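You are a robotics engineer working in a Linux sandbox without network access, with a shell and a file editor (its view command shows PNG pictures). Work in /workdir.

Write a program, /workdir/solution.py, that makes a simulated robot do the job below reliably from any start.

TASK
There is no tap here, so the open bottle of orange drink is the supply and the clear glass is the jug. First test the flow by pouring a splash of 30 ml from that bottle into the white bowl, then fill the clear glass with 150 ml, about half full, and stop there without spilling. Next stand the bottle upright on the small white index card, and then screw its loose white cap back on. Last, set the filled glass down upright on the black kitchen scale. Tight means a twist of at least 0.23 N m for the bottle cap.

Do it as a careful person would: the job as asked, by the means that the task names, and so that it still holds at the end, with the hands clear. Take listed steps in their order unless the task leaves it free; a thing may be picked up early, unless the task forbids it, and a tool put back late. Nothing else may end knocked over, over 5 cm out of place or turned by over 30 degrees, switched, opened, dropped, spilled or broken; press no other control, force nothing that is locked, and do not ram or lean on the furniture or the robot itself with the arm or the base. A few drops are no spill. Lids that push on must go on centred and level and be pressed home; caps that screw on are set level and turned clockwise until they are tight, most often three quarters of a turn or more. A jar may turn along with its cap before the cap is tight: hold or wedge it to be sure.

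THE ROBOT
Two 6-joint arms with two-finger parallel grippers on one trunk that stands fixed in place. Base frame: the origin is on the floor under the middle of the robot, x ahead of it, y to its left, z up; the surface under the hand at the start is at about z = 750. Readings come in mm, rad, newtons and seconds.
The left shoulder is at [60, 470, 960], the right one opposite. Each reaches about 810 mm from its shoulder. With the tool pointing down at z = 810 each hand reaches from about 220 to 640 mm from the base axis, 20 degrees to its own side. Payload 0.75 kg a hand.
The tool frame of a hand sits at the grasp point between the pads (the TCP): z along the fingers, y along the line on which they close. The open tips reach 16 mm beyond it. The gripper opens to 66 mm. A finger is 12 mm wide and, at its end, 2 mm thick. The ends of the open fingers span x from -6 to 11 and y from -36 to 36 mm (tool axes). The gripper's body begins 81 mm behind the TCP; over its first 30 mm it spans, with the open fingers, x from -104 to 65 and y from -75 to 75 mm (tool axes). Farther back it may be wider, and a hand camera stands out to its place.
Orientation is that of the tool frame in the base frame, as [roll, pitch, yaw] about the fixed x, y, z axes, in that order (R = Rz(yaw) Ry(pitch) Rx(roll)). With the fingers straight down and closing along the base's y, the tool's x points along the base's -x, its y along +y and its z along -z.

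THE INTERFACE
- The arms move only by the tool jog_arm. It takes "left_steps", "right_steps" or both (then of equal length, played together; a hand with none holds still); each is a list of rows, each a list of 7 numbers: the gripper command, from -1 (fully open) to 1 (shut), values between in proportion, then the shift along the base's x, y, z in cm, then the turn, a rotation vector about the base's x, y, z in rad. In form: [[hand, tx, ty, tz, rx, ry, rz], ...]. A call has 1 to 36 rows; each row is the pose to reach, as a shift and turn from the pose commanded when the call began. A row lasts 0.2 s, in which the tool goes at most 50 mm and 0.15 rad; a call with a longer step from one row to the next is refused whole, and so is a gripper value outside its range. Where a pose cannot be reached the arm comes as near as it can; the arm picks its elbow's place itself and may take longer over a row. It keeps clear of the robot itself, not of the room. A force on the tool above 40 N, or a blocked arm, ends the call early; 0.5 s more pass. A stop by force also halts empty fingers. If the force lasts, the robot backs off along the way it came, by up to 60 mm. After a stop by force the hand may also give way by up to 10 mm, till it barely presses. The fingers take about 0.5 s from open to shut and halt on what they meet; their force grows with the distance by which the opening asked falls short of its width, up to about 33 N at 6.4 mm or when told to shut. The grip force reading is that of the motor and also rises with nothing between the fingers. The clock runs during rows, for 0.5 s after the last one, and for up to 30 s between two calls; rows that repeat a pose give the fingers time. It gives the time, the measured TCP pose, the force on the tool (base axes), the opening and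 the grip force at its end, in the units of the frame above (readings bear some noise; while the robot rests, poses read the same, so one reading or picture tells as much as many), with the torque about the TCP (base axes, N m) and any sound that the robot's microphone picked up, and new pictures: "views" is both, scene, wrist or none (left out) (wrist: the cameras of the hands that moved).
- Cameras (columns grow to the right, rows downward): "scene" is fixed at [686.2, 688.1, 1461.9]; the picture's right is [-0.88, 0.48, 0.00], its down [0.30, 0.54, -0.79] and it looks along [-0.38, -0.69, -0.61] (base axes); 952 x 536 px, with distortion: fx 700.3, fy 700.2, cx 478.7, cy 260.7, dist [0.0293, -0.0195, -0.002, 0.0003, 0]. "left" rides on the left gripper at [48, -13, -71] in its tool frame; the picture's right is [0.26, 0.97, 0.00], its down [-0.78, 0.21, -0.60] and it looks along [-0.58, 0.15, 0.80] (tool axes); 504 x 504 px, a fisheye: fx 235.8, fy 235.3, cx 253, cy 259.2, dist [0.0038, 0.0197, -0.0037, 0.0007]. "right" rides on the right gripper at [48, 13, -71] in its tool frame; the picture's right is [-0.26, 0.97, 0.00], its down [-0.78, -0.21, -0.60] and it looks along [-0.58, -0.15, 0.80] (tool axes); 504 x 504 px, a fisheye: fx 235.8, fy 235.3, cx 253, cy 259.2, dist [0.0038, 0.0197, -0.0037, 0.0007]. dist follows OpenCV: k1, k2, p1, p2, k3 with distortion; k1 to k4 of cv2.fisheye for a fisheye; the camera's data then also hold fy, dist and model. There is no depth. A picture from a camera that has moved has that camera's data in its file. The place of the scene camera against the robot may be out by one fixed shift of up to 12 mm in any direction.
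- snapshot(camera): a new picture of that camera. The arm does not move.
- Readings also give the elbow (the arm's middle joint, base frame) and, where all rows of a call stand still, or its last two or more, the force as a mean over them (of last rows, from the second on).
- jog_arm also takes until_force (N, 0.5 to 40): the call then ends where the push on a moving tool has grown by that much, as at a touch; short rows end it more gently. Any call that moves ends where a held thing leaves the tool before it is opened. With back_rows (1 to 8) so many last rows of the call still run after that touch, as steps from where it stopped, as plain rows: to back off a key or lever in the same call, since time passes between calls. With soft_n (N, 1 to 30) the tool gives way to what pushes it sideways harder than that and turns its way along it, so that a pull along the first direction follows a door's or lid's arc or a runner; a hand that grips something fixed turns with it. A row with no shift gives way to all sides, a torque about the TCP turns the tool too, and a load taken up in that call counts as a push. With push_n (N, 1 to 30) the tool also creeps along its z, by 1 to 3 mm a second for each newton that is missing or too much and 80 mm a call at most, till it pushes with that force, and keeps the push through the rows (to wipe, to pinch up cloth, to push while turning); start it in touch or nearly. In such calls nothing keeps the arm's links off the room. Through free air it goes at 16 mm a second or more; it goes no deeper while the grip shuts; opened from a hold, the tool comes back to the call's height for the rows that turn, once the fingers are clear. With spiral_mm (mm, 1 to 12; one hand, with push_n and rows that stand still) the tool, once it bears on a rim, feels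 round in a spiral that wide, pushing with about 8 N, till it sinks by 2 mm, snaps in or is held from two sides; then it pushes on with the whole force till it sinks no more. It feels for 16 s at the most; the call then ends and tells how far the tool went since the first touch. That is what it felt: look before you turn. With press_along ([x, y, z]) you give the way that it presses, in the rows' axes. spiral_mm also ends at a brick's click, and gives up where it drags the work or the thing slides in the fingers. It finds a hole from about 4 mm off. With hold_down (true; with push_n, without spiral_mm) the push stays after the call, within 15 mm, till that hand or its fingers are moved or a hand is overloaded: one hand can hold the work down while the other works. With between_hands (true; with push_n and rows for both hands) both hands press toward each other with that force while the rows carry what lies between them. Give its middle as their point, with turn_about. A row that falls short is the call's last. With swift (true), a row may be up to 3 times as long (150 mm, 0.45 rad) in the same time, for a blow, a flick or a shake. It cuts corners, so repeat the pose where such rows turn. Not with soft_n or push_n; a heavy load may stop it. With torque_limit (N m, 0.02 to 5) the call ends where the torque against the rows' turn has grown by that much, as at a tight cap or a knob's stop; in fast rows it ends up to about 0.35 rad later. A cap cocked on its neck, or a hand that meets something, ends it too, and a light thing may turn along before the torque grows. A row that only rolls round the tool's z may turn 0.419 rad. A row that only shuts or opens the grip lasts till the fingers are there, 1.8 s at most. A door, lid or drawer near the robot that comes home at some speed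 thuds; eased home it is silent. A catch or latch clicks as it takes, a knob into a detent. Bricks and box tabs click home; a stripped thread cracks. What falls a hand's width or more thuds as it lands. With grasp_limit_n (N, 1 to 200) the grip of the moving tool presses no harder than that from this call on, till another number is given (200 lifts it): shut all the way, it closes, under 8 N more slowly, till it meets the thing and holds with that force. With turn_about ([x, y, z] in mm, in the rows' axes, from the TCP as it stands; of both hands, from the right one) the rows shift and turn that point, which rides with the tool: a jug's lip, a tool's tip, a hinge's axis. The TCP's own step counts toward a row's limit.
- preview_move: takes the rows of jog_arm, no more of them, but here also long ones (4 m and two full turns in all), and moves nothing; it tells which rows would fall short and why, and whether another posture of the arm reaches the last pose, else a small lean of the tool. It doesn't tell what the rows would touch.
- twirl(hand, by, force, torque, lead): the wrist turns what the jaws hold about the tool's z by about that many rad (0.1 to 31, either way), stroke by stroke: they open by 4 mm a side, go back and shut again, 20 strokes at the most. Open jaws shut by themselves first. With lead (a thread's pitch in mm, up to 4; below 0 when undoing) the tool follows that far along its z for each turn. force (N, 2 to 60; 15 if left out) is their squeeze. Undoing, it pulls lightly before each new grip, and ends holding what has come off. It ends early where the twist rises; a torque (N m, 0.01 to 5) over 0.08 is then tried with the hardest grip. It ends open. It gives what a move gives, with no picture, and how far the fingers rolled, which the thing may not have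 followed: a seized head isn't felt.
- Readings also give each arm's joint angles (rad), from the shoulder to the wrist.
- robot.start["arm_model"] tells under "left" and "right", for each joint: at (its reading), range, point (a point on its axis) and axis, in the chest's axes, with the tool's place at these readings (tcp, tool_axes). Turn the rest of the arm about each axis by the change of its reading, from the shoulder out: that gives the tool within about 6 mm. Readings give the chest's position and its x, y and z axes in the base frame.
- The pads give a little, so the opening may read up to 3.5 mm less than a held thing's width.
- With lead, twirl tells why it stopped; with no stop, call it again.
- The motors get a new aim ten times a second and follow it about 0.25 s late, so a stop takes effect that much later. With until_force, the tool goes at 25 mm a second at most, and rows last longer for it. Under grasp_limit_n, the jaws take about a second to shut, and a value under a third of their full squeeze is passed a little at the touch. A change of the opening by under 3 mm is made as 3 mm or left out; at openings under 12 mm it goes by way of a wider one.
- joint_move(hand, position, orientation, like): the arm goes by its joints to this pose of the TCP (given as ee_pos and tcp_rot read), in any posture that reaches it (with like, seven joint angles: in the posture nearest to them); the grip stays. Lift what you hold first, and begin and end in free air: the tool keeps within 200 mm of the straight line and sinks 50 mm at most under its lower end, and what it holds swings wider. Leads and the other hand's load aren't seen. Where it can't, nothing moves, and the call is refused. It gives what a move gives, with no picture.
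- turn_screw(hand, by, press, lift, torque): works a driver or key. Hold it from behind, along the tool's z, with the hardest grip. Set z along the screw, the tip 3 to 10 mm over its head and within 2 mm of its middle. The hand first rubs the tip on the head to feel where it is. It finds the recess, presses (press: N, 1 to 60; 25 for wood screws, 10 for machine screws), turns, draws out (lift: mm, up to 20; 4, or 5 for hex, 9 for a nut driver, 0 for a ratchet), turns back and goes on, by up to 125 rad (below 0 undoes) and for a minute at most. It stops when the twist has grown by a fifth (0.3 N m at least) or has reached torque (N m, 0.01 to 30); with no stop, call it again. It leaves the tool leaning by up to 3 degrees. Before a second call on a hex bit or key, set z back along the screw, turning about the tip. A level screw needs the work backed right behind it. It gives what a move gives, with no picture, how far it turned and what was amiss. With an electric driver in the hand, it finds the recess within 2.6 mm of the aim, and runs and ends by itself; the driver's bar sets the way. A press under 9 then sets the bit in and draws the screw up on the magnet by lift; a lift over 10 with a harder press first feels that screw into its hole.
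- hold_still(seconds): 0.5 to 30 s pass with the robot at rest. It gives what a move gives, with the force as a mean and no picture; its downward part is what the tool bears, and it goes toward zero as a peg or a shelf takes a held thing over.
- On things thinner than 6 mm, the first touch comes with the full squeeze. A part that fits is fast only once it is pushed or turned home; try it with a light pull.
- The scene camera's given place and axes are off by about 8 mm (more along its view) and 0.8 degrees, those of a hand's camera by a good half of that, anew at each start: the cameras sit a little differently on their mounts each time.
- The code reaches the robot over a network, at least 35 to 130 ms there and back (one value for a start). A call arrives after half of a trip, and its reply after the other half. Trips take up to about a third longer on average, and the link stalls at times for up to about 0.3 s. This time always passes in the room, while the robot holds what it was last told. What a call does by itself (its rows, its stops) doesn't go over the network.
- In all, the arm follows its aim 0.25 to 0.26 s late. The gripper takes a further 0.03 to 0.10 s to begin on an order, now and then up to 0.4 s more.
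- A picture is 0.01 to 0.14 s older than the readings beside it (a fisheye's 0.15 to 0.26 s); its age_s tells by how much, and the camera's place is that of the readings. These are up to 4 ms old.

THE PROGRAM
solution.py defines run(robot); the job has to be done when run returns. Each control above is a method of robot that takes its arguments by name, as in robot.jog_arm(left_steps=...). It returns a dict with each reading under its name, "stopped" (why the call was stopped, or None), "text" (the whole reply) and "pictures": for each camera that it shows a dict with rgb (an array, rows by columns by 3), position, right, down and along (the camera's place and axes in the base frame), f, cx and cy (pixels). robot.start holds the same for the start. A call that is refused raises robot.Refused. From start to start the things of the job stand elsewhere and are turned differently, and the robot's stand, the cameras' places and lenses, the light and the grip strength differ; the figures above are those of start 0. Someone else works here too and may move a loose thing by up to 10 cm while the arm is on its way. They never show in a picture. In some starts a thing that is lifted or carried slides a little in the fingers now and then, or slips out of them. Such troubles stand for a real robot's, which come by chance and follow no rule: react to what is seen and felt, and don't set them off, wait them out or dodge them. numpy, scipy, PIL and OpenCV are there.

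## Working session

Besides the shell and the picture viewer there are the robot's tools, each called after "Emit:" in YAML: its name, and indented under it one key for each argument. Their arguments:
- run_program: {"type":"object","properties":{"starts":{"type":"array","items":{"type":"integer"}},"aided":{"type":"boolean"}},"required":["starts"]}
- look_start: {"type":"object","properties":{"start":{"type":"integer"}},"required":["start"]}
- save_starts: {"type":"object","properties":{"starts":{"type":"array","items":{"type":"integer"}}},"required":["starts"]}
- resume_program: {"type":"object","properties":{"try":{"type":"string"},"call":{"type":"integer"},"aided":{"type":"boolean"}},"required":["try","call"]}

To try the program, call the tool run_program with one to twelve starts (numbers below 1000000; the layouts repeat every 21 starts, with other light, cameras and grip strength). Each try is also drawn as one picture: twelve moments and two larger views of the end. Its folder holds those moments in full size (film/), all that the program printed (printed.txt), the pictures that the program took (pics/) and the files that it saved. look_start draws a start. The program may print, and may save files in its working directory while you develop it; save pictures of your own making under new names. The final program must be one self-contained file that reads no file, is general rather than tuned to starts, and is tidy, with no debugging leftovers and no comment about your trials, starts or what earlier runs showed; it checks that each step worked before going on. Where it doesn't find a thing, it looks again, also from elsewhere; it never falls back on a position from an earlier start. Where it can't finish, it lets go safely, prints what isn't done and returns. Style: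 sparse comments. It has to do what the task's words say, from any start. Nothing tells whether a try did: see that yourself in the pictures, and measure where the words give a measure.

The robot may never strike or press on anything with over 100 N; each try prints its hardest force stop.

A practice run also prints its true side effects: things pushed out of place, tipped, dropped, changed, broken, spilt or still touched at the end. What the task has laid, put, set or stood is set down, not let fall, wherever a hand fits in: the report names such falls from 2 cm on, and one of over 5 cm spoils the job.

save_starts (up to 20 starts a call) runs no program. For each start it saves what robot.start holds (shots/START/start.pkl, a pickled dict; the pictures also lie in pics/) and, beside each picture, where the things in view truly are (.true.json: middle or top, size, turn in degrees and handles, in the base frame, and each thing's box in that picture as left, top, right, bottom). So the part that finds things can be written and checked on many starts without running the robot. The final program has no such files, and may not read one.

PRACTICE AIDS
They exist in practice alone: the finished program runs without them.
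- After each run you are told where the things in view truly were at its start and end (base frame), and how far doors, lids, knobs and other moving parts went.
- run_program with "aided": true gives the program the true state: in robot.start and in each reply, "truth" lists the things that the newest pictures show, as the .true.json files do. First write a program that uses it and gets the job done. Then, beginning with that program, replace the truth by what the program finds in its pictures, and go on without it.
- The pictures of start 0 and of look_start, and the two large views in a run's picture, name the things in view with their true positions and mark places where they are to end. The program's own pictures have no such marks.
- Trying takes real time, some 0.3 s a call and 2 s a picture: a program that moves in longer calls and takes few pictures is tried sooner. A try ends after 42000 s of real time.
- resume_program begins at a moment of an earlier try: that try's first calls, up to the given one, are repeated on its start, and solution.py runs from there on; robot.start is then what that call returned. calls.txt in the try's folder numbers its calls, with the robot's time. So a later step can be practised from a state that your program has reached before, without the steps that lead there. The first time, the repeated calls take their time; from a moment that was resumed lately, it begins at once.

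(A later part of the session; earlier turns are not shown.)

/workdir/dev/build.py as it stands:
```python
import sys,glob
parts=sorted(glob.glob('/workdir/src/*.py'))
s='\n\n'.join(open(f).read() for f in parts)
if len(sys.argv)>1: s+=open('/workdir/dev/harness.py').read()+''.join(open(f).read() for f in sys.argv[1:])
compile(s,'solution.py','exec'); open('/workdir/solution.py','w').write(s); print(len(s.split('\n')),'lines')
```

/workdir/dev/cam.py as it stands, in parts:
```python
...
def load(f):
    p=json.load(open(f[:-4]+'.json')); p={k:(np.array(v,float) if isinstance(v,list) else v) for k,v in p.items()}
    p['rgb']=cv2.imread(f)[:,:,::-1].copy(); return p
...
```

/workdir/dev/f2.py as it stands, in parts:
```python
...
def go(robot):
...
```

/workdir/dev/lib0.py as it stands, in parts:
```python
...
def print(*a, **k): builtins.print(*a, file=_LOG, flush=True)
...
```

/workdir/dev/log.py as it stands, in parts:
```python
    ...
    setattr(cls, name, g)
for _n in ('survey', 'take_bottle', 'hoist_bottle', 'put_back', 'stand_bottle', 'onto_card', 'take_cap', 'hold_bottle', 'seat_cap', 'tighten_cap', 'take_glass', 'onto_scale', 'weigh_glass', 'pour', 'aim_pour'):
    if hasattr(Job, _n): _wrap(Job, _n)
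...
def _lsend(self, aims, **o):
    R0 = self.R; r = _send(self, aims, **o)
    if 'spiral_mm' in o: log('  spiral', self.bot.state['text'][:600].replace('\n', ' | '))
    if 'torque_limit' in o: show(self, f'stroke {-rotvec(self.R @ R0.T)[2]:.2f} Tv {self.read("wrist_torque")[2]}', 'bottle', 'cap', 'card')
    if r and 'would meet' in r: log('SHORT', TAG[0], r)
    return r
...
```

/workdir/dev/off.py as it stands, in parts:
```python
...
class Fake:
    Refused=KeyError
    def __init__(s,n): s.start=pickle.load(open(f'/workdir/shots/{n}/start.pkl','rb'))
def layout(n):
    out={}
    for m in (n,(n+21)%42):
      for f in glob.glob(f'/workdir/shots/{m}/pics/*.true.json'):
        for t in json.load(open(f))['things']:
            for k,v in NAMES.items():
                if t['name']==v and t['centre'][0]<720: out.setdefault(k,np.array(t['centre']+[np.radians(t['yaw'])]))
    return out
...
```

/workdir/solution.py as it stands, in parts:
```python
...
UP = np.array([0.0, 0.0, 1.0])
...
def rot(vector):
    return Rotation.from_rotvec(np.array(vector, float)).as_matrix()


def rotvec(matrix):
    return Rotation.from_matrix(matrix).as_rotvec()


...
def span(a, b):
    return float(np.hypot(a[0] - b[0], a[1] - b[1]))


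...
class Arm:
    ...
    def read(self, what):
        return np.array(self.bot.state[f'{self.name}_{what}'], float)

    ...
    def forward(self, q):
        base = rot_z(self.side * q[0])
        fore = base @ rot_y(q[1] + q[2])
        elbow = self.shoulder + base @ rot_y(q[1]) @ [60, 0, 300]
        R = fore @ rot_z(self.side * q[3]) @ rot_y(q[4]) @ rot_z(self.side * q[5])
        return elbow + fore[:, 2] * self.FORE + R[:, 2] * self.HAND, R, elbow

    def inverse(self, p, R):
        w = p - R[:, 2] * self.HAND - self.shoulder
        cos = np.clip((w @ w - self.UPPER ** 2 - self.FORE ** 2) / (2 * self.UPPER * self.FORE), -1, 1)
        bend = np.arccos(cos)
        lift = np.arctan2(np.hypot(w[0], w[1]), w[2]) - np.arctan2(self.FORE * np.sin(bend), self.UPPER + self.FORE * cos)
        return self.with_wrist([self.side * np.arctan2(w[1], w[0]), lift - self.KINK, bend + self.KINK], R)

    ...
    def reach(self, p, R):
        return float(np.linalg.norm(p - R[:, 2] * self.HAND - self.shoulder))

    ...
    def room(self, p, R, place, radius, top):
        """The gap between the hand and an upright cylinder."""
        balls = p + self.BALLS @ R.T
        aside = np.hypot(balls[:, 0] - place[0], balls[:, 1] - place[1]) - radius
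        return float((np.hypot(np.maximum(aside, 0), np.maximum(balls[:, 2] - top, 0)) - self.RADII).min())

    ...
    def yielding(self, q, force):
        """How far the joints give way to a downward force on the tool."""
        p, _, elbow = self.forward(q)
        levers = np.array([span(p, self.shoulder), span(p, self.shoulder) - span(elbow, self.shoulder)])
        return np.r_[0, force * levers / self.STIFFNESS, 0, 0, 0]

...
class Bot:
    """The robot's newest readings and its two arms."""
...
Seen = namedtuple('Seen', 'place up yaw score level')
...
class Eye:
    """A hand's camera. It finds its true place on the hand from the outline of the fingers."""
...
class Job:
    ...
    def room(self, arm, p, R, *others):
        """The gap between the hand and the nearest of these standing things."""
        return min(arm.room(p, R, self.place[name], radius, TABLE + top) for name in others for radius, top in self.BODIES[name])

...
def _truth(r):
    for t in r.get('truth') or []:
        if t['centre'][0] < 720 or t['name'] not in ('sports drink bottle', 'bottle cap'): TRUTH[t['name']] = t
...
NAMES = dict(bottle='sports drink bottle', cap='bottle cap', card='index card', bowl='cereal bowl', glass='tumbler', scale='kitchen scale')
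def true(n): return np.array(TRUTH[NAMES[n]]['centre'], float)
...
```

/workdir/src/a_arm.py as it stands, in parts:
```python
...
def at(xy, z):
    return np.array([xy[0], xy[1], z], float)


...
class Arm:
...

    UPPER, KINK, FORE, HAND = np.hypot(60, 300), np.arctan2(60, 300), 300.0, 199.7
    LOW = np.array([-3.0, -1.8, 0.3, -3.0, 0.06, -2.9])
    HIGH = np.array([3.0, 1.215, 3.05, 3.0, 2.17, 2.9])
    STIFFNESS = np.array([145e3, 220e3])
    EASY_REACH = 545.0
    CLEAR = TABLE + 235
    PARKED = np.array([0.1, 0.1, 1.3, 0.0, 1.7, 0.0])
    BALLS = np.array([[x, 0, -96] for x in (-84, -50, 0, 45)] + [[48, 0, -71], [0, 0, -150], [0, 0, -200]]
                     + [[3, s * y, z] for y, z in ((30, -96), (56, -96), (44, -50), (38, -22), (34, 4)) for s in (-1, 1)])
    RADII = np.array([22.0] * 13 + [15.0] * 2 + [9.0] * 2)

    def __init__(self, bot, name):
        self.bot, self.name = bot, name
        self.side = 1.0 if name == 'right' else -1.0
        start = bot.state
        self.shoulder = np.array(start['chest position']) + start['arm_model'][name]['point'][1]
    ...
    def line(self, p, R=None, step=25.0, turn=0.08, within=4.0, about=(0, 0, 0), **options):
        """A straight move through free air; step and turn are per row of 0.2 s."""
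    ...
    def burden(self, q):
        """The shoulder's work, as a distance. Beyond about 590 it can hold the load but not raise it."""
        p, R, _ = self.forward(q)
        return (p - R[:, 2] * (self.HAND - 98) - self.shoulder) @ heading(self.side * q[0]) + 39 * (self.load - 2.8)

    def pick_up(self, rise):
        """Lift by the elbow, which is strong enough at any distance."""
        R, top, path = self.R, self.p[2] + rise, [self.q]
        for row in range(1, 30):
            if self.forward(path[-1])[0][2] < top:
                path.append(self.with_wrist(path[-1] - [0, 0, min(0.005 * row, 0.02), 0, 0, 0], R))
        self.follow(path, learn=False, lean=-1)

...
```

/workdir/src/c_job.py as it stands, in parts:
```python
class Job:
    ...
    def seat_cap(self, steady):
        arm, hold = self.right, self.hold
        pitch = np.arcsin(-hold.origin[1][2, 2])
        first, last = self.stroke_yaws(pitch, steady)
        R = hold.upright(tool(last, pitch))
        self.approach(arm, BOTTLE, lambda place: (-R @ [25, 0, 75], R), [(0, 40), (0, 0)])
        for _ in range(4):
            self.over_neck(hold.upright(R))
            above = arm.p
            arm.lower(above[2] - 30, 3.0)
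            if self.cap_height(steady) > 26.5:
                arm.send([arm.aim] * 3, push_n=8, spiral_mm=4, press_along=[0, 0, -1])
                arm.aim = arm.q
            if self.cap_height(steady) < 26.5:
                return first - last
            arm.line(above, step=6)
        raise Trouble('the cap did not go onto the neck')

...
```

Emit:
run_program:
  starts: [22,24,25,7,33,0]
  aided: true

```text
start 22: the program ran to its end; ended at 47 s after 25 calls; force stops 0; side effects: orange drink is still touched; picture: runs/018_start22/film.png
truly, at the start (base frame, mm): sports drink bottle middle [504.0, -92.0, 852.0], turned 81.0 degrees; cereal bowl middle [391.0, 302.0, 784.0], turned -125.0 degrees; tumbler middle [512.0, 10.0, 796.0], turned -7.0 degrees; index card middle [480.0, -200.0, 751.0], turned -90.0 degrees; kitchen scale middle [332.0, 57.0, 759.0], turned -6.0 degrees; bottle cap middle [380.0, -140.0, 757.0], turned -90.0 degrees; kitchen scale tare button middle [377.0, -35.0, 769.0], slid to -0.0 (shut 0.0, open 2.0); paracord middle [580.0, 153.0, 753.0]; shaker lid middle [626.0, 236.0, 831.0], turned -52.0 degrees; pepper dial middle [626.0, 236.0, 830.0], turned to 90.0 degrees (shut 0.0, open 90.0); paracord middle [603.0, -315.0, 753.0]
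truly, at the end (base frame, mm): sports drink bottle middle [273.0, -25.0, 967.0], turned 104.0 degrees; cereal bowl middle [391.0, 302.0, 784.0], turned -125.0 degrees; tumbler middle [512.0, 10.0, 796.0], turned -7.0 degrees; index card middle [480.0, -200.0, 751.0], turned -90.0 degrees; kitchen scale middle [332.0, 57.0, 759.0], turned -6.0 degrees; kitchen scale tare button middle [377.0, -35.0, 769.0], slid to -0.0 (shut 0.0, open 2.0); bottle cap middle [380.0, -140.0, 757.0], turned -90.0 degrees; paracord offcut middle [521.0, -456.0, 752.0]; paracord middle [603.0, -315.0, 753.0]; candle lid middle [750.0, -400.0, 791.0], turned -90.0 degrees; cord lock middle [585.0, -669.0, 756.0], turned -75.0 degrees; beaded sleeve middle [675.0, -251.0, 758.0], turned 130.0 degrees
truly, parts that move: kitchen scale tare button slides from 0 (shut) to 2 (open) mm: -0 at the start, -0 to -0 on the way, -0 at the end; pepper dial turns from 0 (shut) to 90 (open) degrees: 90 at the start, 90 to 90 on the way, 90 at the end; salt dial turns from 0 (shut) to 90 (open) degrees: 0 at the start, 0 to 0 on the way, 0 at the end; left sunglasses arm turns from 0 (shut) to 82 (open) degrees: -0 at the start, -0 to -0 on the way, -0 at the end; right sunglasses arm turns from 0 (shut) to 90 (open) degrees: 0 at the start, 0 to 0 on the way, 0 at the end
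ended by exception

start 24: the program ran to its end; ended at 37 s after 23 calls; force stops 0; side effects: orange drink is still touched; picture: runs/018_start24/film.png
truly, at the start (base frame, mm): sports drink bottle middle [539.0, 12.0, 852.0], turned -9.0 degrees; cereal bowl middle [369.0, 358.0, 784.0], turned 36.0 degrees; tumbler middle [536.0, 209.0, 796.0], turned -169.0 degrees; index card middle [527.0, -141.0, 751.0], turned 92.0 degrees; kitchen scale middle [365.0, 120.0, 759.0], turned -90.0 degrees; kitchen scale tare button middle [279.0, 65.0, 769.0], slid to -0.0 (shut 0.0, open 2.0); black plunger middle [624.0, -572.0, 756.0], slid to -0.0 (shut 0.0, open 4.0); cord lock middle [635.0, -569.0, 756.0], turned -75.0 degrees; bottle cap middle [430.0, -40.0, 757.0], turned -90.0 degrees
truly, at the end (base frame, mm): sports drink bottle middle [515.0, 34.0, 977.0], turned 6.0 degrees; cereal bowl middle [369.0, 358.0, 784.0], turned 36.0 degrees; tumbler middle [536.0, 209.0, 796.0], turned -169.0 degrees; index card middle [527.0, -141.0, 751.0], turned 92.0 degrees; kitchen scale middle [365.0, 120.0, 759.0], turned -90.0 degrees; bottle cap middle [430.0, -40.0, 757.0], turned -90.0 degrees; paracord offcut middle [571.0, -356.0, 752.0]; kitchen scale tare button middle [279.0, 65.0, 769.0], slid to -0.0 (shut 0.0, open 2.0); paracord middle [630.0, 253.0, 753.0]; bottle cap middle [883.0, -67.0, 950.0], turned -110.0 degrees; shaker lid middle [706.0, 298.0, 831.0], turned -70.0 degrees; salt dial middle [707.0, 298.0, 830.0], turned to 0.0 degrees (shut 0.0, open 90.0); black plunger middle [624.0, -572.0, 756.0], slid to -0.0 (shut 0.0, open 4.0); shaker lid middle [677.0, 335.0, 831.0], turned -52.0 degrees; pepper dial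 middle [676.0, 336.0, 830.0], turned to 90.0 degrees (shut 0.0, open 90.0); cord lock middle [635.0, -569.0, 756.0], turned -75.0 degrees
truly, parts that move: kitchen scale tare button slides from 0 (shut) to 2 (open) mm: -0 at the start, -0 to -0 on the way, -0 at the end; black plunger slides from 0 (shut) to 4 (open) mm: -0 at the start, -0 to -0 on the way, -0 at the end; pepper dial turns from 0 (shut) to 90 (open) degrees: 90 at the start, 90 to 90 on the way, 90 at the end; salt dial turns from 0 (shut) to 90 (open) degrees: 0 at the start, 0 to 0 on the way, 0 at the end; right sunglasses arm turns from 0 (shut) to 90 (open) degrees: 0 at the start, 0 to 0 on the way, 0 at the end; left sunglasses arm turns from 0 (shut) to 82 (open) degrees: -0 at the start, -0 to -0 on the way, -0 at the end
ended by exception

start 25: the program ran to its end; ended at 48 s after 26 calls; force stops 0; side effects: orange drink is still touched; picture: runs/018_start25/film.png
truly, at the start (base frame, mm): sports drink bottle middle [561.0, -68.0, 852.0], turned 3.0 degrees; cereal bowl middle [474.0, 212.0, 784.0], turned -2.0 degrees; tumbler middle [552.0, 79.0, 796.0], turned -87.0 degrees; index card middle [545.0, -216.0, 751.0], turned 93.0 degrees; kitchen scale middle [365.0, 20.0, 759.0], turned -90.0 degrees; kitchen scale tare button middle [279.0, -35.0, 769.0], slid to -0.0 (shut 0.0, open 2.0); bottle cap middle [430.0, -140.0, 757.0], turned -90.0 degrees
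truly, at the end (base frame, mm): sports drink bottle middle [431.0, 107.0, 956.0], turned 54.0 degrees; cereal bowl middle [474.0, 212.0, 784.0], turned -2.0 degrees; tumbler middle [552.0, 79.0, 796.0], turned -87.0 degrees; index card middle [545.0, -216.0, 751.0], turned 93.0 degrees; kitchen scale middle [365.0, 20.0, 759.0], turned -90.0 degrees; kitchen scale tare button middle [279.0, -35.0, 769.0], slid to -0.0 (shut 0.0, open 2.0); shaker lid middle [677.0, 235.0, 831.0], turned -52.0 degrees; pepper dial middle [676.0, 236.0, 830.0], turned to 90.0 degrees (shut 0.0, open 90.0); paracord middle [630.0, 153.0, 753.0]; shaker lid middle [706.0, 198.0, 831.0], turned -70.0 degrees; salt dial middle [707.0, 198.0, 830.0], turned to 0.0 degrees (shut 0.0, open 90.0); bottle cap middle [430.0, -140.0, 757.0], turned -90.0 degrees; paracord offcut middle [571.0, -456.0, 752.0]; pepper shaker middle [677.0, 235.0, 791.0], turned -52.0 degrees; salt shaker middle [706.0, 198.0, 791.0], turned -70.0 degrees; left sunglasses arm middle [746.0, 26.0, 773.0], turned to -0.0 degrees (shut 0.0, open 82.0)
truly, parts that move: kitchen scale tare button slides from 0 (shut) to 2 (open) mm: -0 at the start, -0 to -0 on the way, -0 at the end; pepper dial turns from 0 (shut) to 90 (open) degrees: 90 at the start, 90 to 90 on the way, 90 at the end; salt dial turns from 0 (shut) to 90 (open) degrees: 0 at the start, 0 to 0 on the way, 0 at the end; left sunglasses arm turns from 0 (shut) to 82 (open) degrees: -0 at the start, -0 to -0 on the way, -0 at the end; right sunglasses arm turns from 0 (shut) to 90 (open) degrees: 0 at the start, 0 to 0 on the way, 0 at the end; gas lever slides from 0 (shut) to 3 (open) mm: -0 at the start, -0 to -0 on the way, -0 at the end; spark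 wheel turns from 0 (shut) to 360 (open) degrees: 0 at the start, 0 to 0 on the way, 0 at the end
ended by exception

start 7: the program ran to its end; ended at 40 s after 25 calls; force stops 0; side effects: orange drink is still touched; picture: runs/018_start7/film.png
truly, at the start (base frame, mm): sports drink bottle middle [543.0, 34.0, 852.0], turned 25.0 degrees; cereal bowl middle [447.0, 344.0, 784.0], turned -22.0 degrees; tumbler middle [543.0, 183.0, 796.0], turned 89.0 degrees; index card middle [532.0, -135.0, 751.0], turned 3.0 degrees; kitchen scale middle [345.0, 102.0, 759.0], turned 84.0 degrees; kitchen scale tare button middle [436.0, 147.0, 769.0], slid to -0.0 (shut 0.0, open 2.0); black plunger middle [624.0, -571.0, 756.0], slid to -0.0 (shut 0.0, open 4.0); cord lock middle [635.0, -569.0, 756.0], turned -75.0 degrees; bottle cap middle [430.0, -40.0, 757.0], turned -90.0 degrees
truly, at the end (base frame, mm): sports drink bottle middle [529.0, 41.0, 967.0], turned 35.0 degrees; cereal bowl middle [447.0, 344.0, 784.0], turned -22.0 degrees; tumbler middle [543.0, 183.0, 796.0], turned 89.0 degrees; index card middle [532.0, -135.0, 751.0], turned 3.0 degrees; kitchen scale middle [345.0, 102.0, 759.0], turned 84.0 degrees; kitchen scale tare button middle [436.0, 147.0, 769.0], slid to -0.0 (shut 0.0, open 2.0); bottle cap middle [430.0, -40.0, 757.0], turned -90.0 degrees; left sunglasses arm middle [746.0, 127.0, 773.0], turned to -0.0 degrees (shut 0.0, open 82.0); right sunglasses arm middle [761.0, 6.0, 773.0], turned to 0.0 degrees (shut 0.0, open 90.0); paracord offcut middle [571.0, -356.0, 752.0]; paracord middle [630.0, 253.0, 753.0]; shaker lid middle [706.0, 298.0, 831.0], turned -70.0 degrees; bottle cap middle [883.0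, -67.0, 950.0], turned -110.0 degrees; salt dial middle [707.0, 298.0, 830.0], turned to 0.0 degrees (shut 0.0, open 90.0); shaker lid middle [676.0, 336.0, 831.0], turned -52.0 degrees; pepper dial middle [676.0, 336.0, 830.0], turned to 90.0 degrees (shut 0.0, open 90.0)
truly, parts that move: kitchen scale tare button slides from 0 (shut) to 2 (open) mm: -0 at the start, -0 to -0 on the way, -0 at the end; black plunger slides from 0 (shut) to 4 (open) mm: -0 at the start, -0 to -0 on the way, -0 at the end; pepper dial turns from 0 (shut) to 90 (open) degrees: 90 at the start, 90 to 90 on the way, 90 at the end; salt dial turns from 0 (shut) to 90 (open) degrees: 0 at the start, 0 to 0 on the way, 0 at the end; left sunglasses arm turns from 0 (shut) to 82 (open) degrees: -0 at the start, -0 to -0 on the way, -0 at the end; right sunglasses arm turns from 0 (shut) to 90 (open) degrees: 0 at the start, 0 to 0 on the way, 0 at the end
ended by exception

start 33: the program ran to its end; ended at 41 s after 25 calls; force stops 0; side effects: orange drink is still touched; picture: runs/018_start33/film.png
truly, at the start (base frame, mm): sports drink bottle middle [481.0, -28.0, 852.0], turned -91.0 degrees; cereal bowl middle [338.0, 252.0, 784.0], turned 100.0 degrees; tumbler middle [490.0, 94.0, 796.0], turned 102.0 degrees; index card middle [476.0, -255.0, 751.0], turned -44.0 degrees; kitchen scale middle [337.0, 27.0, 759.0], turned 0.0 degrees; bottle cap middle [380.0, -140.0, 757.0], turned -90.0 degrees; kitchen scale tare button middle [392.0, -59.0, 769.0], slid to -0.0 (shut 0.0, open 2.0); paracord middle [603.0, -315.0, 753.0]
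truly, at the end (base frame, mm): sports drink bottle middle [457.0, 0.0, 966.0], turned -79.0 degrees; cereal bowl middle [338.0, 252.0, 784.0], turned 100.0 degrees; tumbler middle [490.0, 94.0, 796.0], turned 102.0 degrees; index card middle [476.0, -255.0, 751.0], turned -44.0 degrees; kitchen scale middle [337.0, 27.0, 759.0], turned 0.0 degrees; kitchen scale tare button middle [392.0, -59.0, 769.0], slid to -0.0 (shut 0.0, open 2.0); bottle cap middle [380.0, -140.0, 757.0], turned -90.0 degrees; shaker lid middle [656.0, 198.0, 831.0], turned -70.0 degrees; paracord middle [580.0, 153.0, 753.0]; salt dial middle [657.0, 198.0, 830.0], turned to 0.0 degrees (shut 0.0, open 90.0); paracord offcut middle [521.0, -456.0, 752.0]; shaker lid middle [627.0, 235.0, 831.0], turned -52.0 degrees; pepper dial middle [626.0, 236.0, 830.0], turned to 90.0 degrees (shut 0.0, open 90.0); left sunglasses arm middle [696.0, 26.0, 773.0], turned to -0.0 degrees (shut 0.0, open 82.0); salt shaker middle [656.0, 198.0, 791.0], turned -70.0 degrees; right sunglasses arm middle [711.0, -94.0, 773.0], turned to 0.0 degrees (shut 0.0, open 90.0)
truly, parts that move: kitchen scale tare button slides from 0 (shut) to 2 (open) mm: -0 at the start, -0 to -0 on the way, -0 at the end; pepper dial turns from 0 (shut) to 90 (open) degrees: 90 at the start, 90 to 90 on the way, 90 at the end; salt dial turns from 0 (shut) to 90 (open) degrees: 0 at the start, 0 to 0 on the way, 0 at the end; left sunglasses arm turns from 0 (shut) to 82 (open) degrees: -0 at the start, -0 to -0 on the way, -0 at the end; right sunglasses arm turns from 0 (shut) to 90 (open) degrees: 0 at the start, 0 to 0 on the way, 0 at the end
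ended by exception

start 0: the program ran to its end; ended at 39 s after 23 calls; force stops 0; side effects: orange drink is still touched; picture: runs/018_start0/film.png
truly, at the start (base frame, mm): sports drink bottle middle [488.0, 10.0, 852.0], turned -11.0 degrees; cereal bowl middle [384.0, 306.0, 784.0], turned 13.0 degrees; tumbler middle [500.0, 110.0, 796.0], turned 180.0 degrees; index card middle [471.0, -206.0, 751.0], turned 90.0 degrees; kitchen scale middle [314.0, 36.0, 759.0], turned 92.0 degrees; bottle cap middle [380.0, -90.0, 757.0], turned -90.0 degrees; kitchen scale tare button middle [398.0, 94.0, 769.0], slid to -0.0 (shut 0.0, open 2.0)
truly, at the end (base frame, mm): sports drink bottle middle [481.0, 7.0, 968.0], turned 4.0 degrees; cereal bowl middle [384.0, 306.0, 784.0], turned 13.0 degrees; tumbler middle [500.0, 110.0, 796.0], turned 180.0 degrees; index card middle [471.0, -206.0, 751.0], turned 90.0 degrees; kitchen scale middle [314.0, 36.0, 759.0], turned 92.0 degrees; kitchen scale tare button middle [398.0, 94.0, 769.0], slid to -0.0 (shut 0.0, open 2.0); bottle cap middle [380.0, -90.0, 757.0], turned -90.0 degrees; paracord offcut middle [521.0, -406.0, 752.0]; left sunglasses arm middle [696.0, 77.0, 773.0], turned to -0.0 degrees (shut 0.0, open 82.0); right sunglasses arm middle [711.0, -44.0, 773.0], turned to 0.0 degrees (shut 0.0, open 90.0); shaker lid middle [656.0, 248.0, 831.0], turned -70.0 degrees; salt dial middle [657.0, 248.0, 830.0], turned to 0.0 degrees (shut 0.0, open 90.0); paracord middle [580.0, 203.0, 753.0]; shaker lid middle [626.0, 286.0, 831.0], turned -52.0 degrees; pepper dial middle [626.0, 286.0, 830.0], turned to 90.0 degrees (shut 0.0, open 90.0); bottle cap middle [833.0,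 -117.0, 950.0], turned -110.0 degrees
truly, parts that move: kitchen scale tare button slides from 0 (shut) to 2 (open) mm: -0 at the start, -0 to -0 on the way, -0 at the end; black plunger slides from 0 (shut) to 4 (open) mm: -0 at the start, -0 to -0 on the way, -0 at the end; pepper dial turns from 0 (shut) to 90 (open) degrees: 90 at the start, 90 to 90 on the way, 90 at the end; salt dial turns from 0 (shut) to 90 (open) degrees: 0 at the start, 0 to 0 on the way, 0 at the end; left sunglasses arm turns from 0 (shut) to 82 (open) degrees: -0 at the start, -0 to -0 on the way, -0 at the end; right sunglasses arm turns from 0 (shut) to 90 (open) degrees: 0 at the start, 0 to 0 on the way, 0 at the end; gas lever slides from 0 (shut) to 3 (open) mm: -0 at the start, -0 to -0 on the way, -0 at the end; spark wheel turns from 0 (shut) to 360 (open) degrees: 0 at the start, 0 to 0 on the way, 0 at the end
ended by exception
```

```bash
cd /workdir && tail -16 runs/018_start0/log.txt | cut -c1-200; for s in 22 24 25 7 33; do grep -E "^hoist|^pick_up|held" runs/018_start$s/log.txt | cut -c1-150; done
```

```text
    return use()
  File "solution.py", line 1238, in use
    def use(): j.hoist_bottle(); show(L, 'lifted', 'bottle', 'glass'); j.return_bottle(); show(L, 'back', 'bottle', 'glass')
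               ~~~~~~~~~~~~~~^^
  File "solution.py", line 1186, in g
    try: return f(self, *a, **k)
                ~^^^^^^^^^^^^^^^
  File "solution.py", line 906, in hoist_bottle
    self.hold.arm.hoist(self.CARRY, lambda p: self.gap(p, 36, 'glass', 'bowl'))
    ~~~~~~~~~~~~~~~~~~~^^^^^^^^^^^^^^^^^^^^^^^^^^^^^^^^^^^^^^^^^^^^^^^^^^^^^^^^
  File "solution.py", line 1210, in g
    r = f(self, *a, **k); show(self, f'{name}{[round(float(x)) for x in a if np.ndim(x) == 0]} {r if name == "lower" else ""}', *WATCH); return r
                                                     ~~~~~^^^
TypeError: float() argument must be a string or a real number, not 'function'

real minutes 0.97
  held take_bottle bottle 0.78 at [-2.8  0.2  7.8] axis [57.2 -0.8 -4. ]
pick_up[42]  35.4 l [ 511.5 -102.1  983.6] F [-6, 9, -9] Tz 0.1 g 34.6 bottle[512,-108,893]y80t1
  held take_bottle bottle 0.82 at [-6.3  0.4  7.7] axis [57.   2.9 -4.7]
  held take_bottle bottle 0.74 at [-4.3  0.2  7.3] axis [57.2 -0.1 -3.9]
pick_up[42]  29.5 l [5.545e+02 8.000e-01 9.820e+02] F [-6, 8, -10] Tz 0.09 g 34.6 bottle[553,-11,894]y-8t1
  held take_bottle bottle 0.72 at [-4.3  0.4  7.2] axis [57.2 -0.2 -3.7]
  held take_bottle bottle 0.74 at [-3.   0.3  6.9] axis [57.2  0.2 -3.9]
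pick_up[42]  34.7 l [554.6 -98.3 991.1] F [-6, 9, -10] Tz 0.1 g 34.0 bottle[570,-85,895]y3t1
  held take_bottle bottle 0.79 at [-4.6  0.3  5.1] axis [57.2  2.4 -2.8]
  held take_bottle bottle 0.77 at [-0.8  0.4  8.2] axis [57.1 -0.6 -4.2]
pick_up[42]  32.7 l [553.2   9.7 981.6] F [-5, 6, -10] Tz 0.05 g 35.6 bottle[559,10,893]y26t1
  held take_bottle bottle 0.74 at [-1.9  0.2  6.3] axis [57.2 -1.  -3.4]
  held take_bottle bottle 0.76 at [-2.7  0.3  7.2] axis [57.2  0.4 -3.7]
pick_up[42]  32.7 l [480.8 -57.3 985.9] F [-2, 3, -13] Tz 0.04 g 34.8 bottle[492,-51,893]y-91t0
  held take_bottle bottle 0.75 at [-3.1  0.3  7.5] axis [57.1 -0.2 -4.4]
```

```bash
cd /workdir && sed -i 's/for x in a if np.ndim(x) == 0\]/for x in a if isinstance(x, (int, float))]/' dev/log.py && cat > dev/fake.py <<'E'
# perfect stand-in (kinematics + fake vision) for offline checks; run from tmp/
exec(open('/workdir/solution.py').read())
import json,glob,sys
def things(n):
    out={}
    for m in (n,(n+21)%42):
      for f in glob.glob(f'/workdir/shots/{m}/pics/*.true.json'):
        for t in json.load(open(f))['things']:
            if t['centre'][0]<720: out.setdefault(t['name'],t)
    return out
HALF=dict(bottle=85,cap=7.5,card=1,bowl=34,glass=46,scale=9)
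class Fake:
    Refused=KeyError
    def __init__(s,n):
        s.start=pickle.load(open(f'/workdir/shots/{n}/start.pkl','rb')); T=things(n); b=Bot(s); s.arms=dict(left=b.left,right=b.right)
        s.top={k:np.array(T[v]['centre'],float)+UP*HALF[k] for k,v in NAMES.items()}; s.yaw={k:np.radians(T[v]['yaw']) for k,v in NAMES.items()}; s.ax={k:UP for k in NAMES}
        s.q={h:a.q for h,a in s.arms.items()}; s.cmd={h:a.forward(a.q)[:2] for h,a in s.arms.items()}; s.t=0; s.w=dict(left=66.,right=66.); s.att={}; s.turn=0; s.worst={}; s.start['truth']=s.rep()['truth']; s.said=set()
    def rep(s,stop=None):
        r={'t':s.t,'stopped':stop,'text':'','truth':[dict(name=v,centre=(s.top[k]-s.ax[k]*HALF[k]).tolist(),yaw=np.degrees(s.yaw[k]),tilt=0) for k,v in NAMES.items()]}
        for h,q in s.q.items(): r.update({f'{h}_joint angles':np.insert(q,2,0),f'{h}_grip_width':s.w[h]})
        return r
    def say(s,*a):
        if a[:3] not in s.said: s.said.add(a[:3]); print('  !!',*a)
    def to(s,h,p,R):
        a=s.arms[h]; q=a.inverse(p,R)+[0,.025,.006,0,.003,0]; q=q+a.yielding(q,a.load); p,R,_=a.forward(q)
        if h in s.att:
            k,pt,ax=s.att[h]; c=p+R@pt
            floor={'bottle':937,'glass':842+18*(span(c,s.top['scale'])<80),'cap':s.top['bottle'][2]+24.5 if span(c,s.top['bottle'])<20 else 765}[k]
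            if c[2]<floor and (R@ax)[2]>.9: q=a.inverse(p+UP*(floor-c[2]),R); p,R,_=a.forward(q)
            s.top[k],s.ax[k]=p+R@pt,R@ax
            if k=='bottle':
                for o,r,z in (('glass',40,842),('bowl',75,818),('scale',120,768)):
                    for d in range(0,190,20):
                        c=s.top[k]-s.ax[k]*d; rr=18 if d<10 else 36; e=s.ax[k][2]
                        if span(c,s.top[o])<r+rr and c[2]-rr*np.sqrt(max(1-e*e,0))-7*e<z+3 and (o!='scale' or TAG[0] not in ('put_back','take_bottle','onto_card')): s.say(TAG[0],'bottle near',o,c.round())
        if np.abs(q-s.q[h]).max()>.6 or np.any(q<a.LOW-.05) or np.any(q>a.HIGH+.05) or a.reach(p,R)>576: s.say(TAG[0],h,'range',q.round(2),np.abs(q-s.q[h]).max().round(2),round(a.reach(p,R)))
        s.q[h]=q; held=s.att.get(h,[0])[0]
        gaps=[a.room(p,R,s.top[k],r,z) for k,r,z in (('bottle',36,905),('glass',40,842),('bowl',75,818)) if k!=held and not (k=='glass' and 'glass' in TAG[0] or k=='glass' and TAG[0]=='onto_scale' or k=='bottle' and h=='left' and span(p,s.top[k])<70)]
        o=s.arms['left' if h=='right' else 'right']; po,Ro,_=o.forward(s.q[o.name]); gaps.append((np.linalg.norm((p+a.BALLS@R.T)[:,None]-(po+a.BALLS@Ro.T),axis=2)-a.RADII[:,None]-a.RADII).min())
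        s.worst[TAG[0]]=min(s.worst.get(TAG[0],999),*gaps)
    def grip(s,h,g):
        p,R,_=s.arms[h].forward(s.q[h]); w=33*(1-g)
        for k,width,near in (('cap',40,np.linalg.norm(s.top['cap']-p)<20),('bottle',34.8,np.linalg.norm(s.top['bottle']-p)<14),('cone',52,np.linalg.norm(s.top['bottle']-p)<45 and h=='left'),('glass',2,abs(span(s.top['glass'],p)-38)<10 and p[2]<s.top['glass'][2])):
            if h in s.att: k=s.att[h][0]; width=s.w[h]; near=True
            if near and w<width:
                s.w[h]=width
                if h not in s.att and k!='cone': s.att[h]=k,R.T@(s.top[k]-p),R.T@s.ax[k]
                return
        s.w[h]=w; s.att.pop(h,None)
    def joint_move(s,hand,position,orientation,like): s.cmd[hand]=np.array(position),Rotation.from_euler('xyz',orientation).as_matrix(); s.to(hand,*s.cmd[hand]); return s.rep()
    def jog_arm(s,**a):
        for h in s.q:
            p0,R0=s.cmd[h]
            for r in a.get(h+'_steps',[]):
                s.grip(h,r[0]); last=s.cmd[h][1]; s.cmd[h]=p0+10*np.array(r[1:4]),rot(r[4:])@R0; s.to(h,*s.cmd[h]); s.t+=.2
                if 'torque_limit' in a:
                    s.turn-=rotvec(s.cmd[h][1]@last.T)[2]
                    if s.turn>4.5: s.cmd[h]=s.arms[h].forward(s.q[h])[:2]; return s.rep('torque')
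        s.t+=.5; return s.rep()
    def snapshot(s,camera): return s.rep()
    def hold_still(s,seconds): s.t+=seconds; return s.rep()
class FV:
    def hide(s,*a): return s
    def find(s,shape,*a): k='bottle' if shape.name=='neck' else shape.name; return Seen(F.top[k].copy(),F.ax[k].copy(),F.yaw[k],.95,F.top[k].copy())
    refine=polish=held=find
    def cap_height(s,*a): return F.top['cap'][2]-F.top['bottle'][2],2
Eye.look=lambda s:FV()
import os
if os.path.exists('/workdir/dev/fakepour.py'): exec(open('/workdir/dev/fakepour.py').read())
for n in map(int,sys.argv[1:]):
    F=Fake(n); TRUTH.clear(); _truth(F.start)
    try: go(F)
    except Exception: print(traceback.format_exc()[-700:])
    print(n,round(F.t),{k:round(v) for k,v in F.worst.items() if v<14})
E
python3 dev/build.py dev/log.py dev/f2.py && cd tmp && time python3 ../dev/fake.py $(seq 0 20) 2>&1 | cut -c1-200; grep -A8 FAILED log.txt | head -40; grep SEATED log.txt | tr '\n' ' '
```

```text
1252 lines
  !! take_bottle bottle near glass [498.  34. 817.]
  !! hold_bottle left range [ 1.06  0.84  0.83 -1.81  0.14 -1.31] 0.1 576
  !! seat_cap right range [0.49 0.52 0.81 0.   1.8  0.68] 0.11 577
  !!  left range [ 1.06  1.16  0.73 -2.64  0.28 -0.47] 0.0 584
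0 338 {'': 5, 'tighten_cap': 9}
  !! take_bottle bottle near glass [521. -64. 836.]
  !! onto_card bottle near glass [527. -62. 846.]
  !! hold_bottle left range [ 1.05  0.84  0.83 -1.79  0.14 -1.34] 0.1 576
  !! seat_cap right range [ 0.51  0.54  0.78 -0.03  1.78  0.71] 0.09 580
  !!  left range [ 1.05  1.15  0.75 -2.65  0.29 -0.46] 0.0 583
1 339 {'': 0, 'tighten_cap': 3}
2 311 {'': 5, 'seat_cap': 8, 'tighten_cap': 6}
3 315 {'': 3, 'seat_cap': 10, 'tighten_cap': 4}
  !! hold_bottle left range [ 0.98  0.84  0.82 -1.74  0.14 -1.38] 0.11 577
  !!  left range [ 0.98  1.2   0.64 -2.55  0.25 -0.56] 0.0 591
4 333 {'': 10, 'tighten_cap': 12, 'take_glass': 3}
  !! take_bottle bottle near glass [516.  -1. 816.]
  !! hoist_bottle bottle near glass [525.  14. 835.]
5 316 {'': 5, 'seat_cap': 8, 'tighten_cap': 5}
  !! hold_bottle left range [ 1.06  0.84  0.82 -1.71  0.14 -1.42] 0.1 577
  !! seat_cap right range [0.49 0.56 0.75 0.   1.83 0.68] 0.11 583
  !!  left range [ 1.05  1.15  0.74 -2.64  0.28 -0.48] 0.0 584
6 333 {'': 5, 'tighten_cap': 9}
7 328 {'': 2, 'seat_cap': 9, 'tighten_cap': 4}
  !! take_bottle bottle near glass [525. -54. 815.]
  !! hold_bottle left range [ 1.05  0.84  0.83 -1.79  0.14 -1.34] 0.1 576
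  !! seat_cap right range [ 0.51  0.54  0.78 -0.03  1.78  0.71] 0.09 580
  !!  left range [ 1.05  1.15  0.74 -2.65  0.29 -0.46] 0.0 583
8 338 {'': 0, 'tighten_cap': 3}
  !! hold_bottle left range [ 0.96  0.86  0.82 -1.86  0.14 -1.26] 0.1 577
  !!  left range [ 0.96  1.19  0.67 -2.59  0.26 -0.52] 0.0 589
9 345 {'': 3, 'seat_cap': 9, 'tighten_cap': 5}
10 321 {'': 3, 'seat_cap': 9, 'tighten_cap': 5}
  !! take_bottle bottle near glass [569.  20. 836.]
  !! hold_bottle left range [ 0.94  0.86  0.82 -1.87  0.15 -1.25] 0.1 577
  !!  left range [ 0.94  1.2   0.65 -2.55  0.24 -0.56] 0.0 591
11 346 {'': 3, 'seat_cap': 9, 'tighten_cap': 5}
  !! hold_bottle left range [ 1.1   0.84  0.81 -1.68  0.14 -1.45] 0.11 577
  !!  left range [ 1.1   1.2   0.64 -2.51  0.24 -0.61] 0.0 591
12 315 {'': 12}
  !! seat_cap right range [ 0.62  0.54  0.82  0.05  1.64 -0.3 ] 0.04 577
13 315 {'': 5, 'seat_cap': 10, 'tighten_cap': 4}
  !! hold_bottle left range [ 1.05  0.82  0.82 -1.59  0.14 -1.54] 0.1 577
  !! seat_cap right range [ 0.52  0.53  0.8  -0.04  1.78  0.71] 0.09 579
  !!  left range [ 1.05  1.13  0.8  -2.68  0.31 -0.43] 0.0 579
14 326 {'': -1, 'tighten_cap': 3}
15 306 {'': 2, 'seat_cap': 8, 'tighten_cap': 3}
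16 303 {'': 4, 'seat_cap': 9, 'tighten_cap': 4}
17 325 {'': 3, 'seat_cap': 9, 'tighten_cap': 5}
18 306 {'': 2, 'seat_cap': 9, 'tighten_cap': 3}
  !!  right range [ 1.08  0.49  0.76 -0.    1.91  1.07] 0.0 582
19 309 {'': 3, 'seat_cap': 10, 'tighten_cap': 3}
  !! take_bottle bottle near glass [512.   4. 850.]
  !! hold_bottle left range [ 1.11  0.86  0.82 -1.86  0.15 -1.27] 0.1 577
  !!  left range [ 1.1   1.2   0.65 -2.54  0.24 -0.57] 0.0 591
20 320 {'': 8, 'tighten_cap': 7}
SEATED stroke 0.6 SEATED stroke 0.6 SEATED stroke 0.8 SEATED stroke 0.7 SEATED stroke 1.4 SEATED stroke 0.8 SEATED stroke 0.6 SEATED stroke 0.6 SEATED stroke 0.6 SEATED stroke 0.7 SEATED stroke 0.7 SEATED stroke 0.7 SEATED stroke 1.4 SEATED stroke 0.7 SEATED stroke 0.6 SEATED stroke 0.7 SEATED stroke 0.7 SEATED stroke 0.7 SEATED stroke 0.7 SEATED stroke 0.7 SEATED stroke 1.4 
real	0m25.582s
user	0m24.302s
sys	0m0.306s
```

```bash
cd /workdir && python3 - <<'E'
s=open('/workdir/src/a_arm.py').read()
s=s.replace('''[[48, 0, -71], [0, 0, -150], [0, 0, -200]]''','''[[48, 0, -87], [0, 0, -150], [0, 0, -200]]''')
s=s.replace('''        """Lift by the elbow, which is strong enough at any distance."""
        R, top, path = self.R, self.p[2] + rise, [self.q]
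''','''        """Lift straight up or, far out, by the elbow, which is strong enough at any distance."""
        R, top, path = self.R, self.p[2] + rise, [self.q]
        if self.burden(self.q) < 560:
            return self.line(at(self.p, top), step=6, within=6)
''')
open('/workdir/src/a_arm.py','w').write(s)
s=open('/workdir/src/c_job.py').read()
s=s.replace("(-R @ [25, 0, 75], R), [(0, 40), (0, 0)])","(-R @ [25, 0, 75], R), [(0, 0)])")
open('/workdir/src/c_job.py','w').write(s)
E
python3 dev/build.py dev/log.py dev/f2.py && cd tmp && python3 ../dev/fake.py $(seq 0 20) 2>&1 | grep -v "left range" | cut -c1-200; grep -A8 FAILED log.txt | head -40; grep SEATED log.txt | cut -c15- | tr '\n' ' '
```

```text
1254 lines
0 300 {'': 6}
1 306 {'': 5}
2 297 {'': 5, 'tighten_cap': 6}
3 296 {'': 5, 'seat_cap': 13, 'tighten_cap': 5}
4 323 {'': 10, 'tighten_cap': 12, 'take_glass': 3}
5 298 {'': 5, 'tighten_cap': 6}
6 300 {'': 6}
7 299 {'': 4, 'seat_cap': 10, 'tighten_cap': 3}
8 305 {'': 5}
9 325 {'': 5, 'seat_cap': 14, 'tighten_cap': 6}
10 296 {'': 4, 'tighten_cap': 8}
  !! take_bottle bottle near glass [569.  20. 836.]
11 327 {'': 4, 'seat_cap': 10, 'tighten_cap': 4}
12 306 {'': 10}
13 288 {'': 6, 'tighten_cap': 5}
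14 302 {'': 4, 'tighten_cap': 5}
15 282 {'': 3, 'tighten_cap': 6}
16 283 {'': 4, 'tighten_cap': 4}
17 302 {'': 4, 'tighten_cap': 7}
18 280 {'': 4, 'tighten_cap': 4}
  !!  right range [ 1.08  0.49  0.76 -0.    1.91  1.07] 0.0 582
19 284 {'': 4, 'tighten_cap': 4}
20 317 {'': 8, 'tighten_cap': 7}
1.4 1.4 1.4 1.4 1.4 1.4 1.4 1.4 1.4 1.4 1.4 1.2 1.4 1.4 1.4 1.4 1.4 1.4 1.4 1.4 1.4 
```

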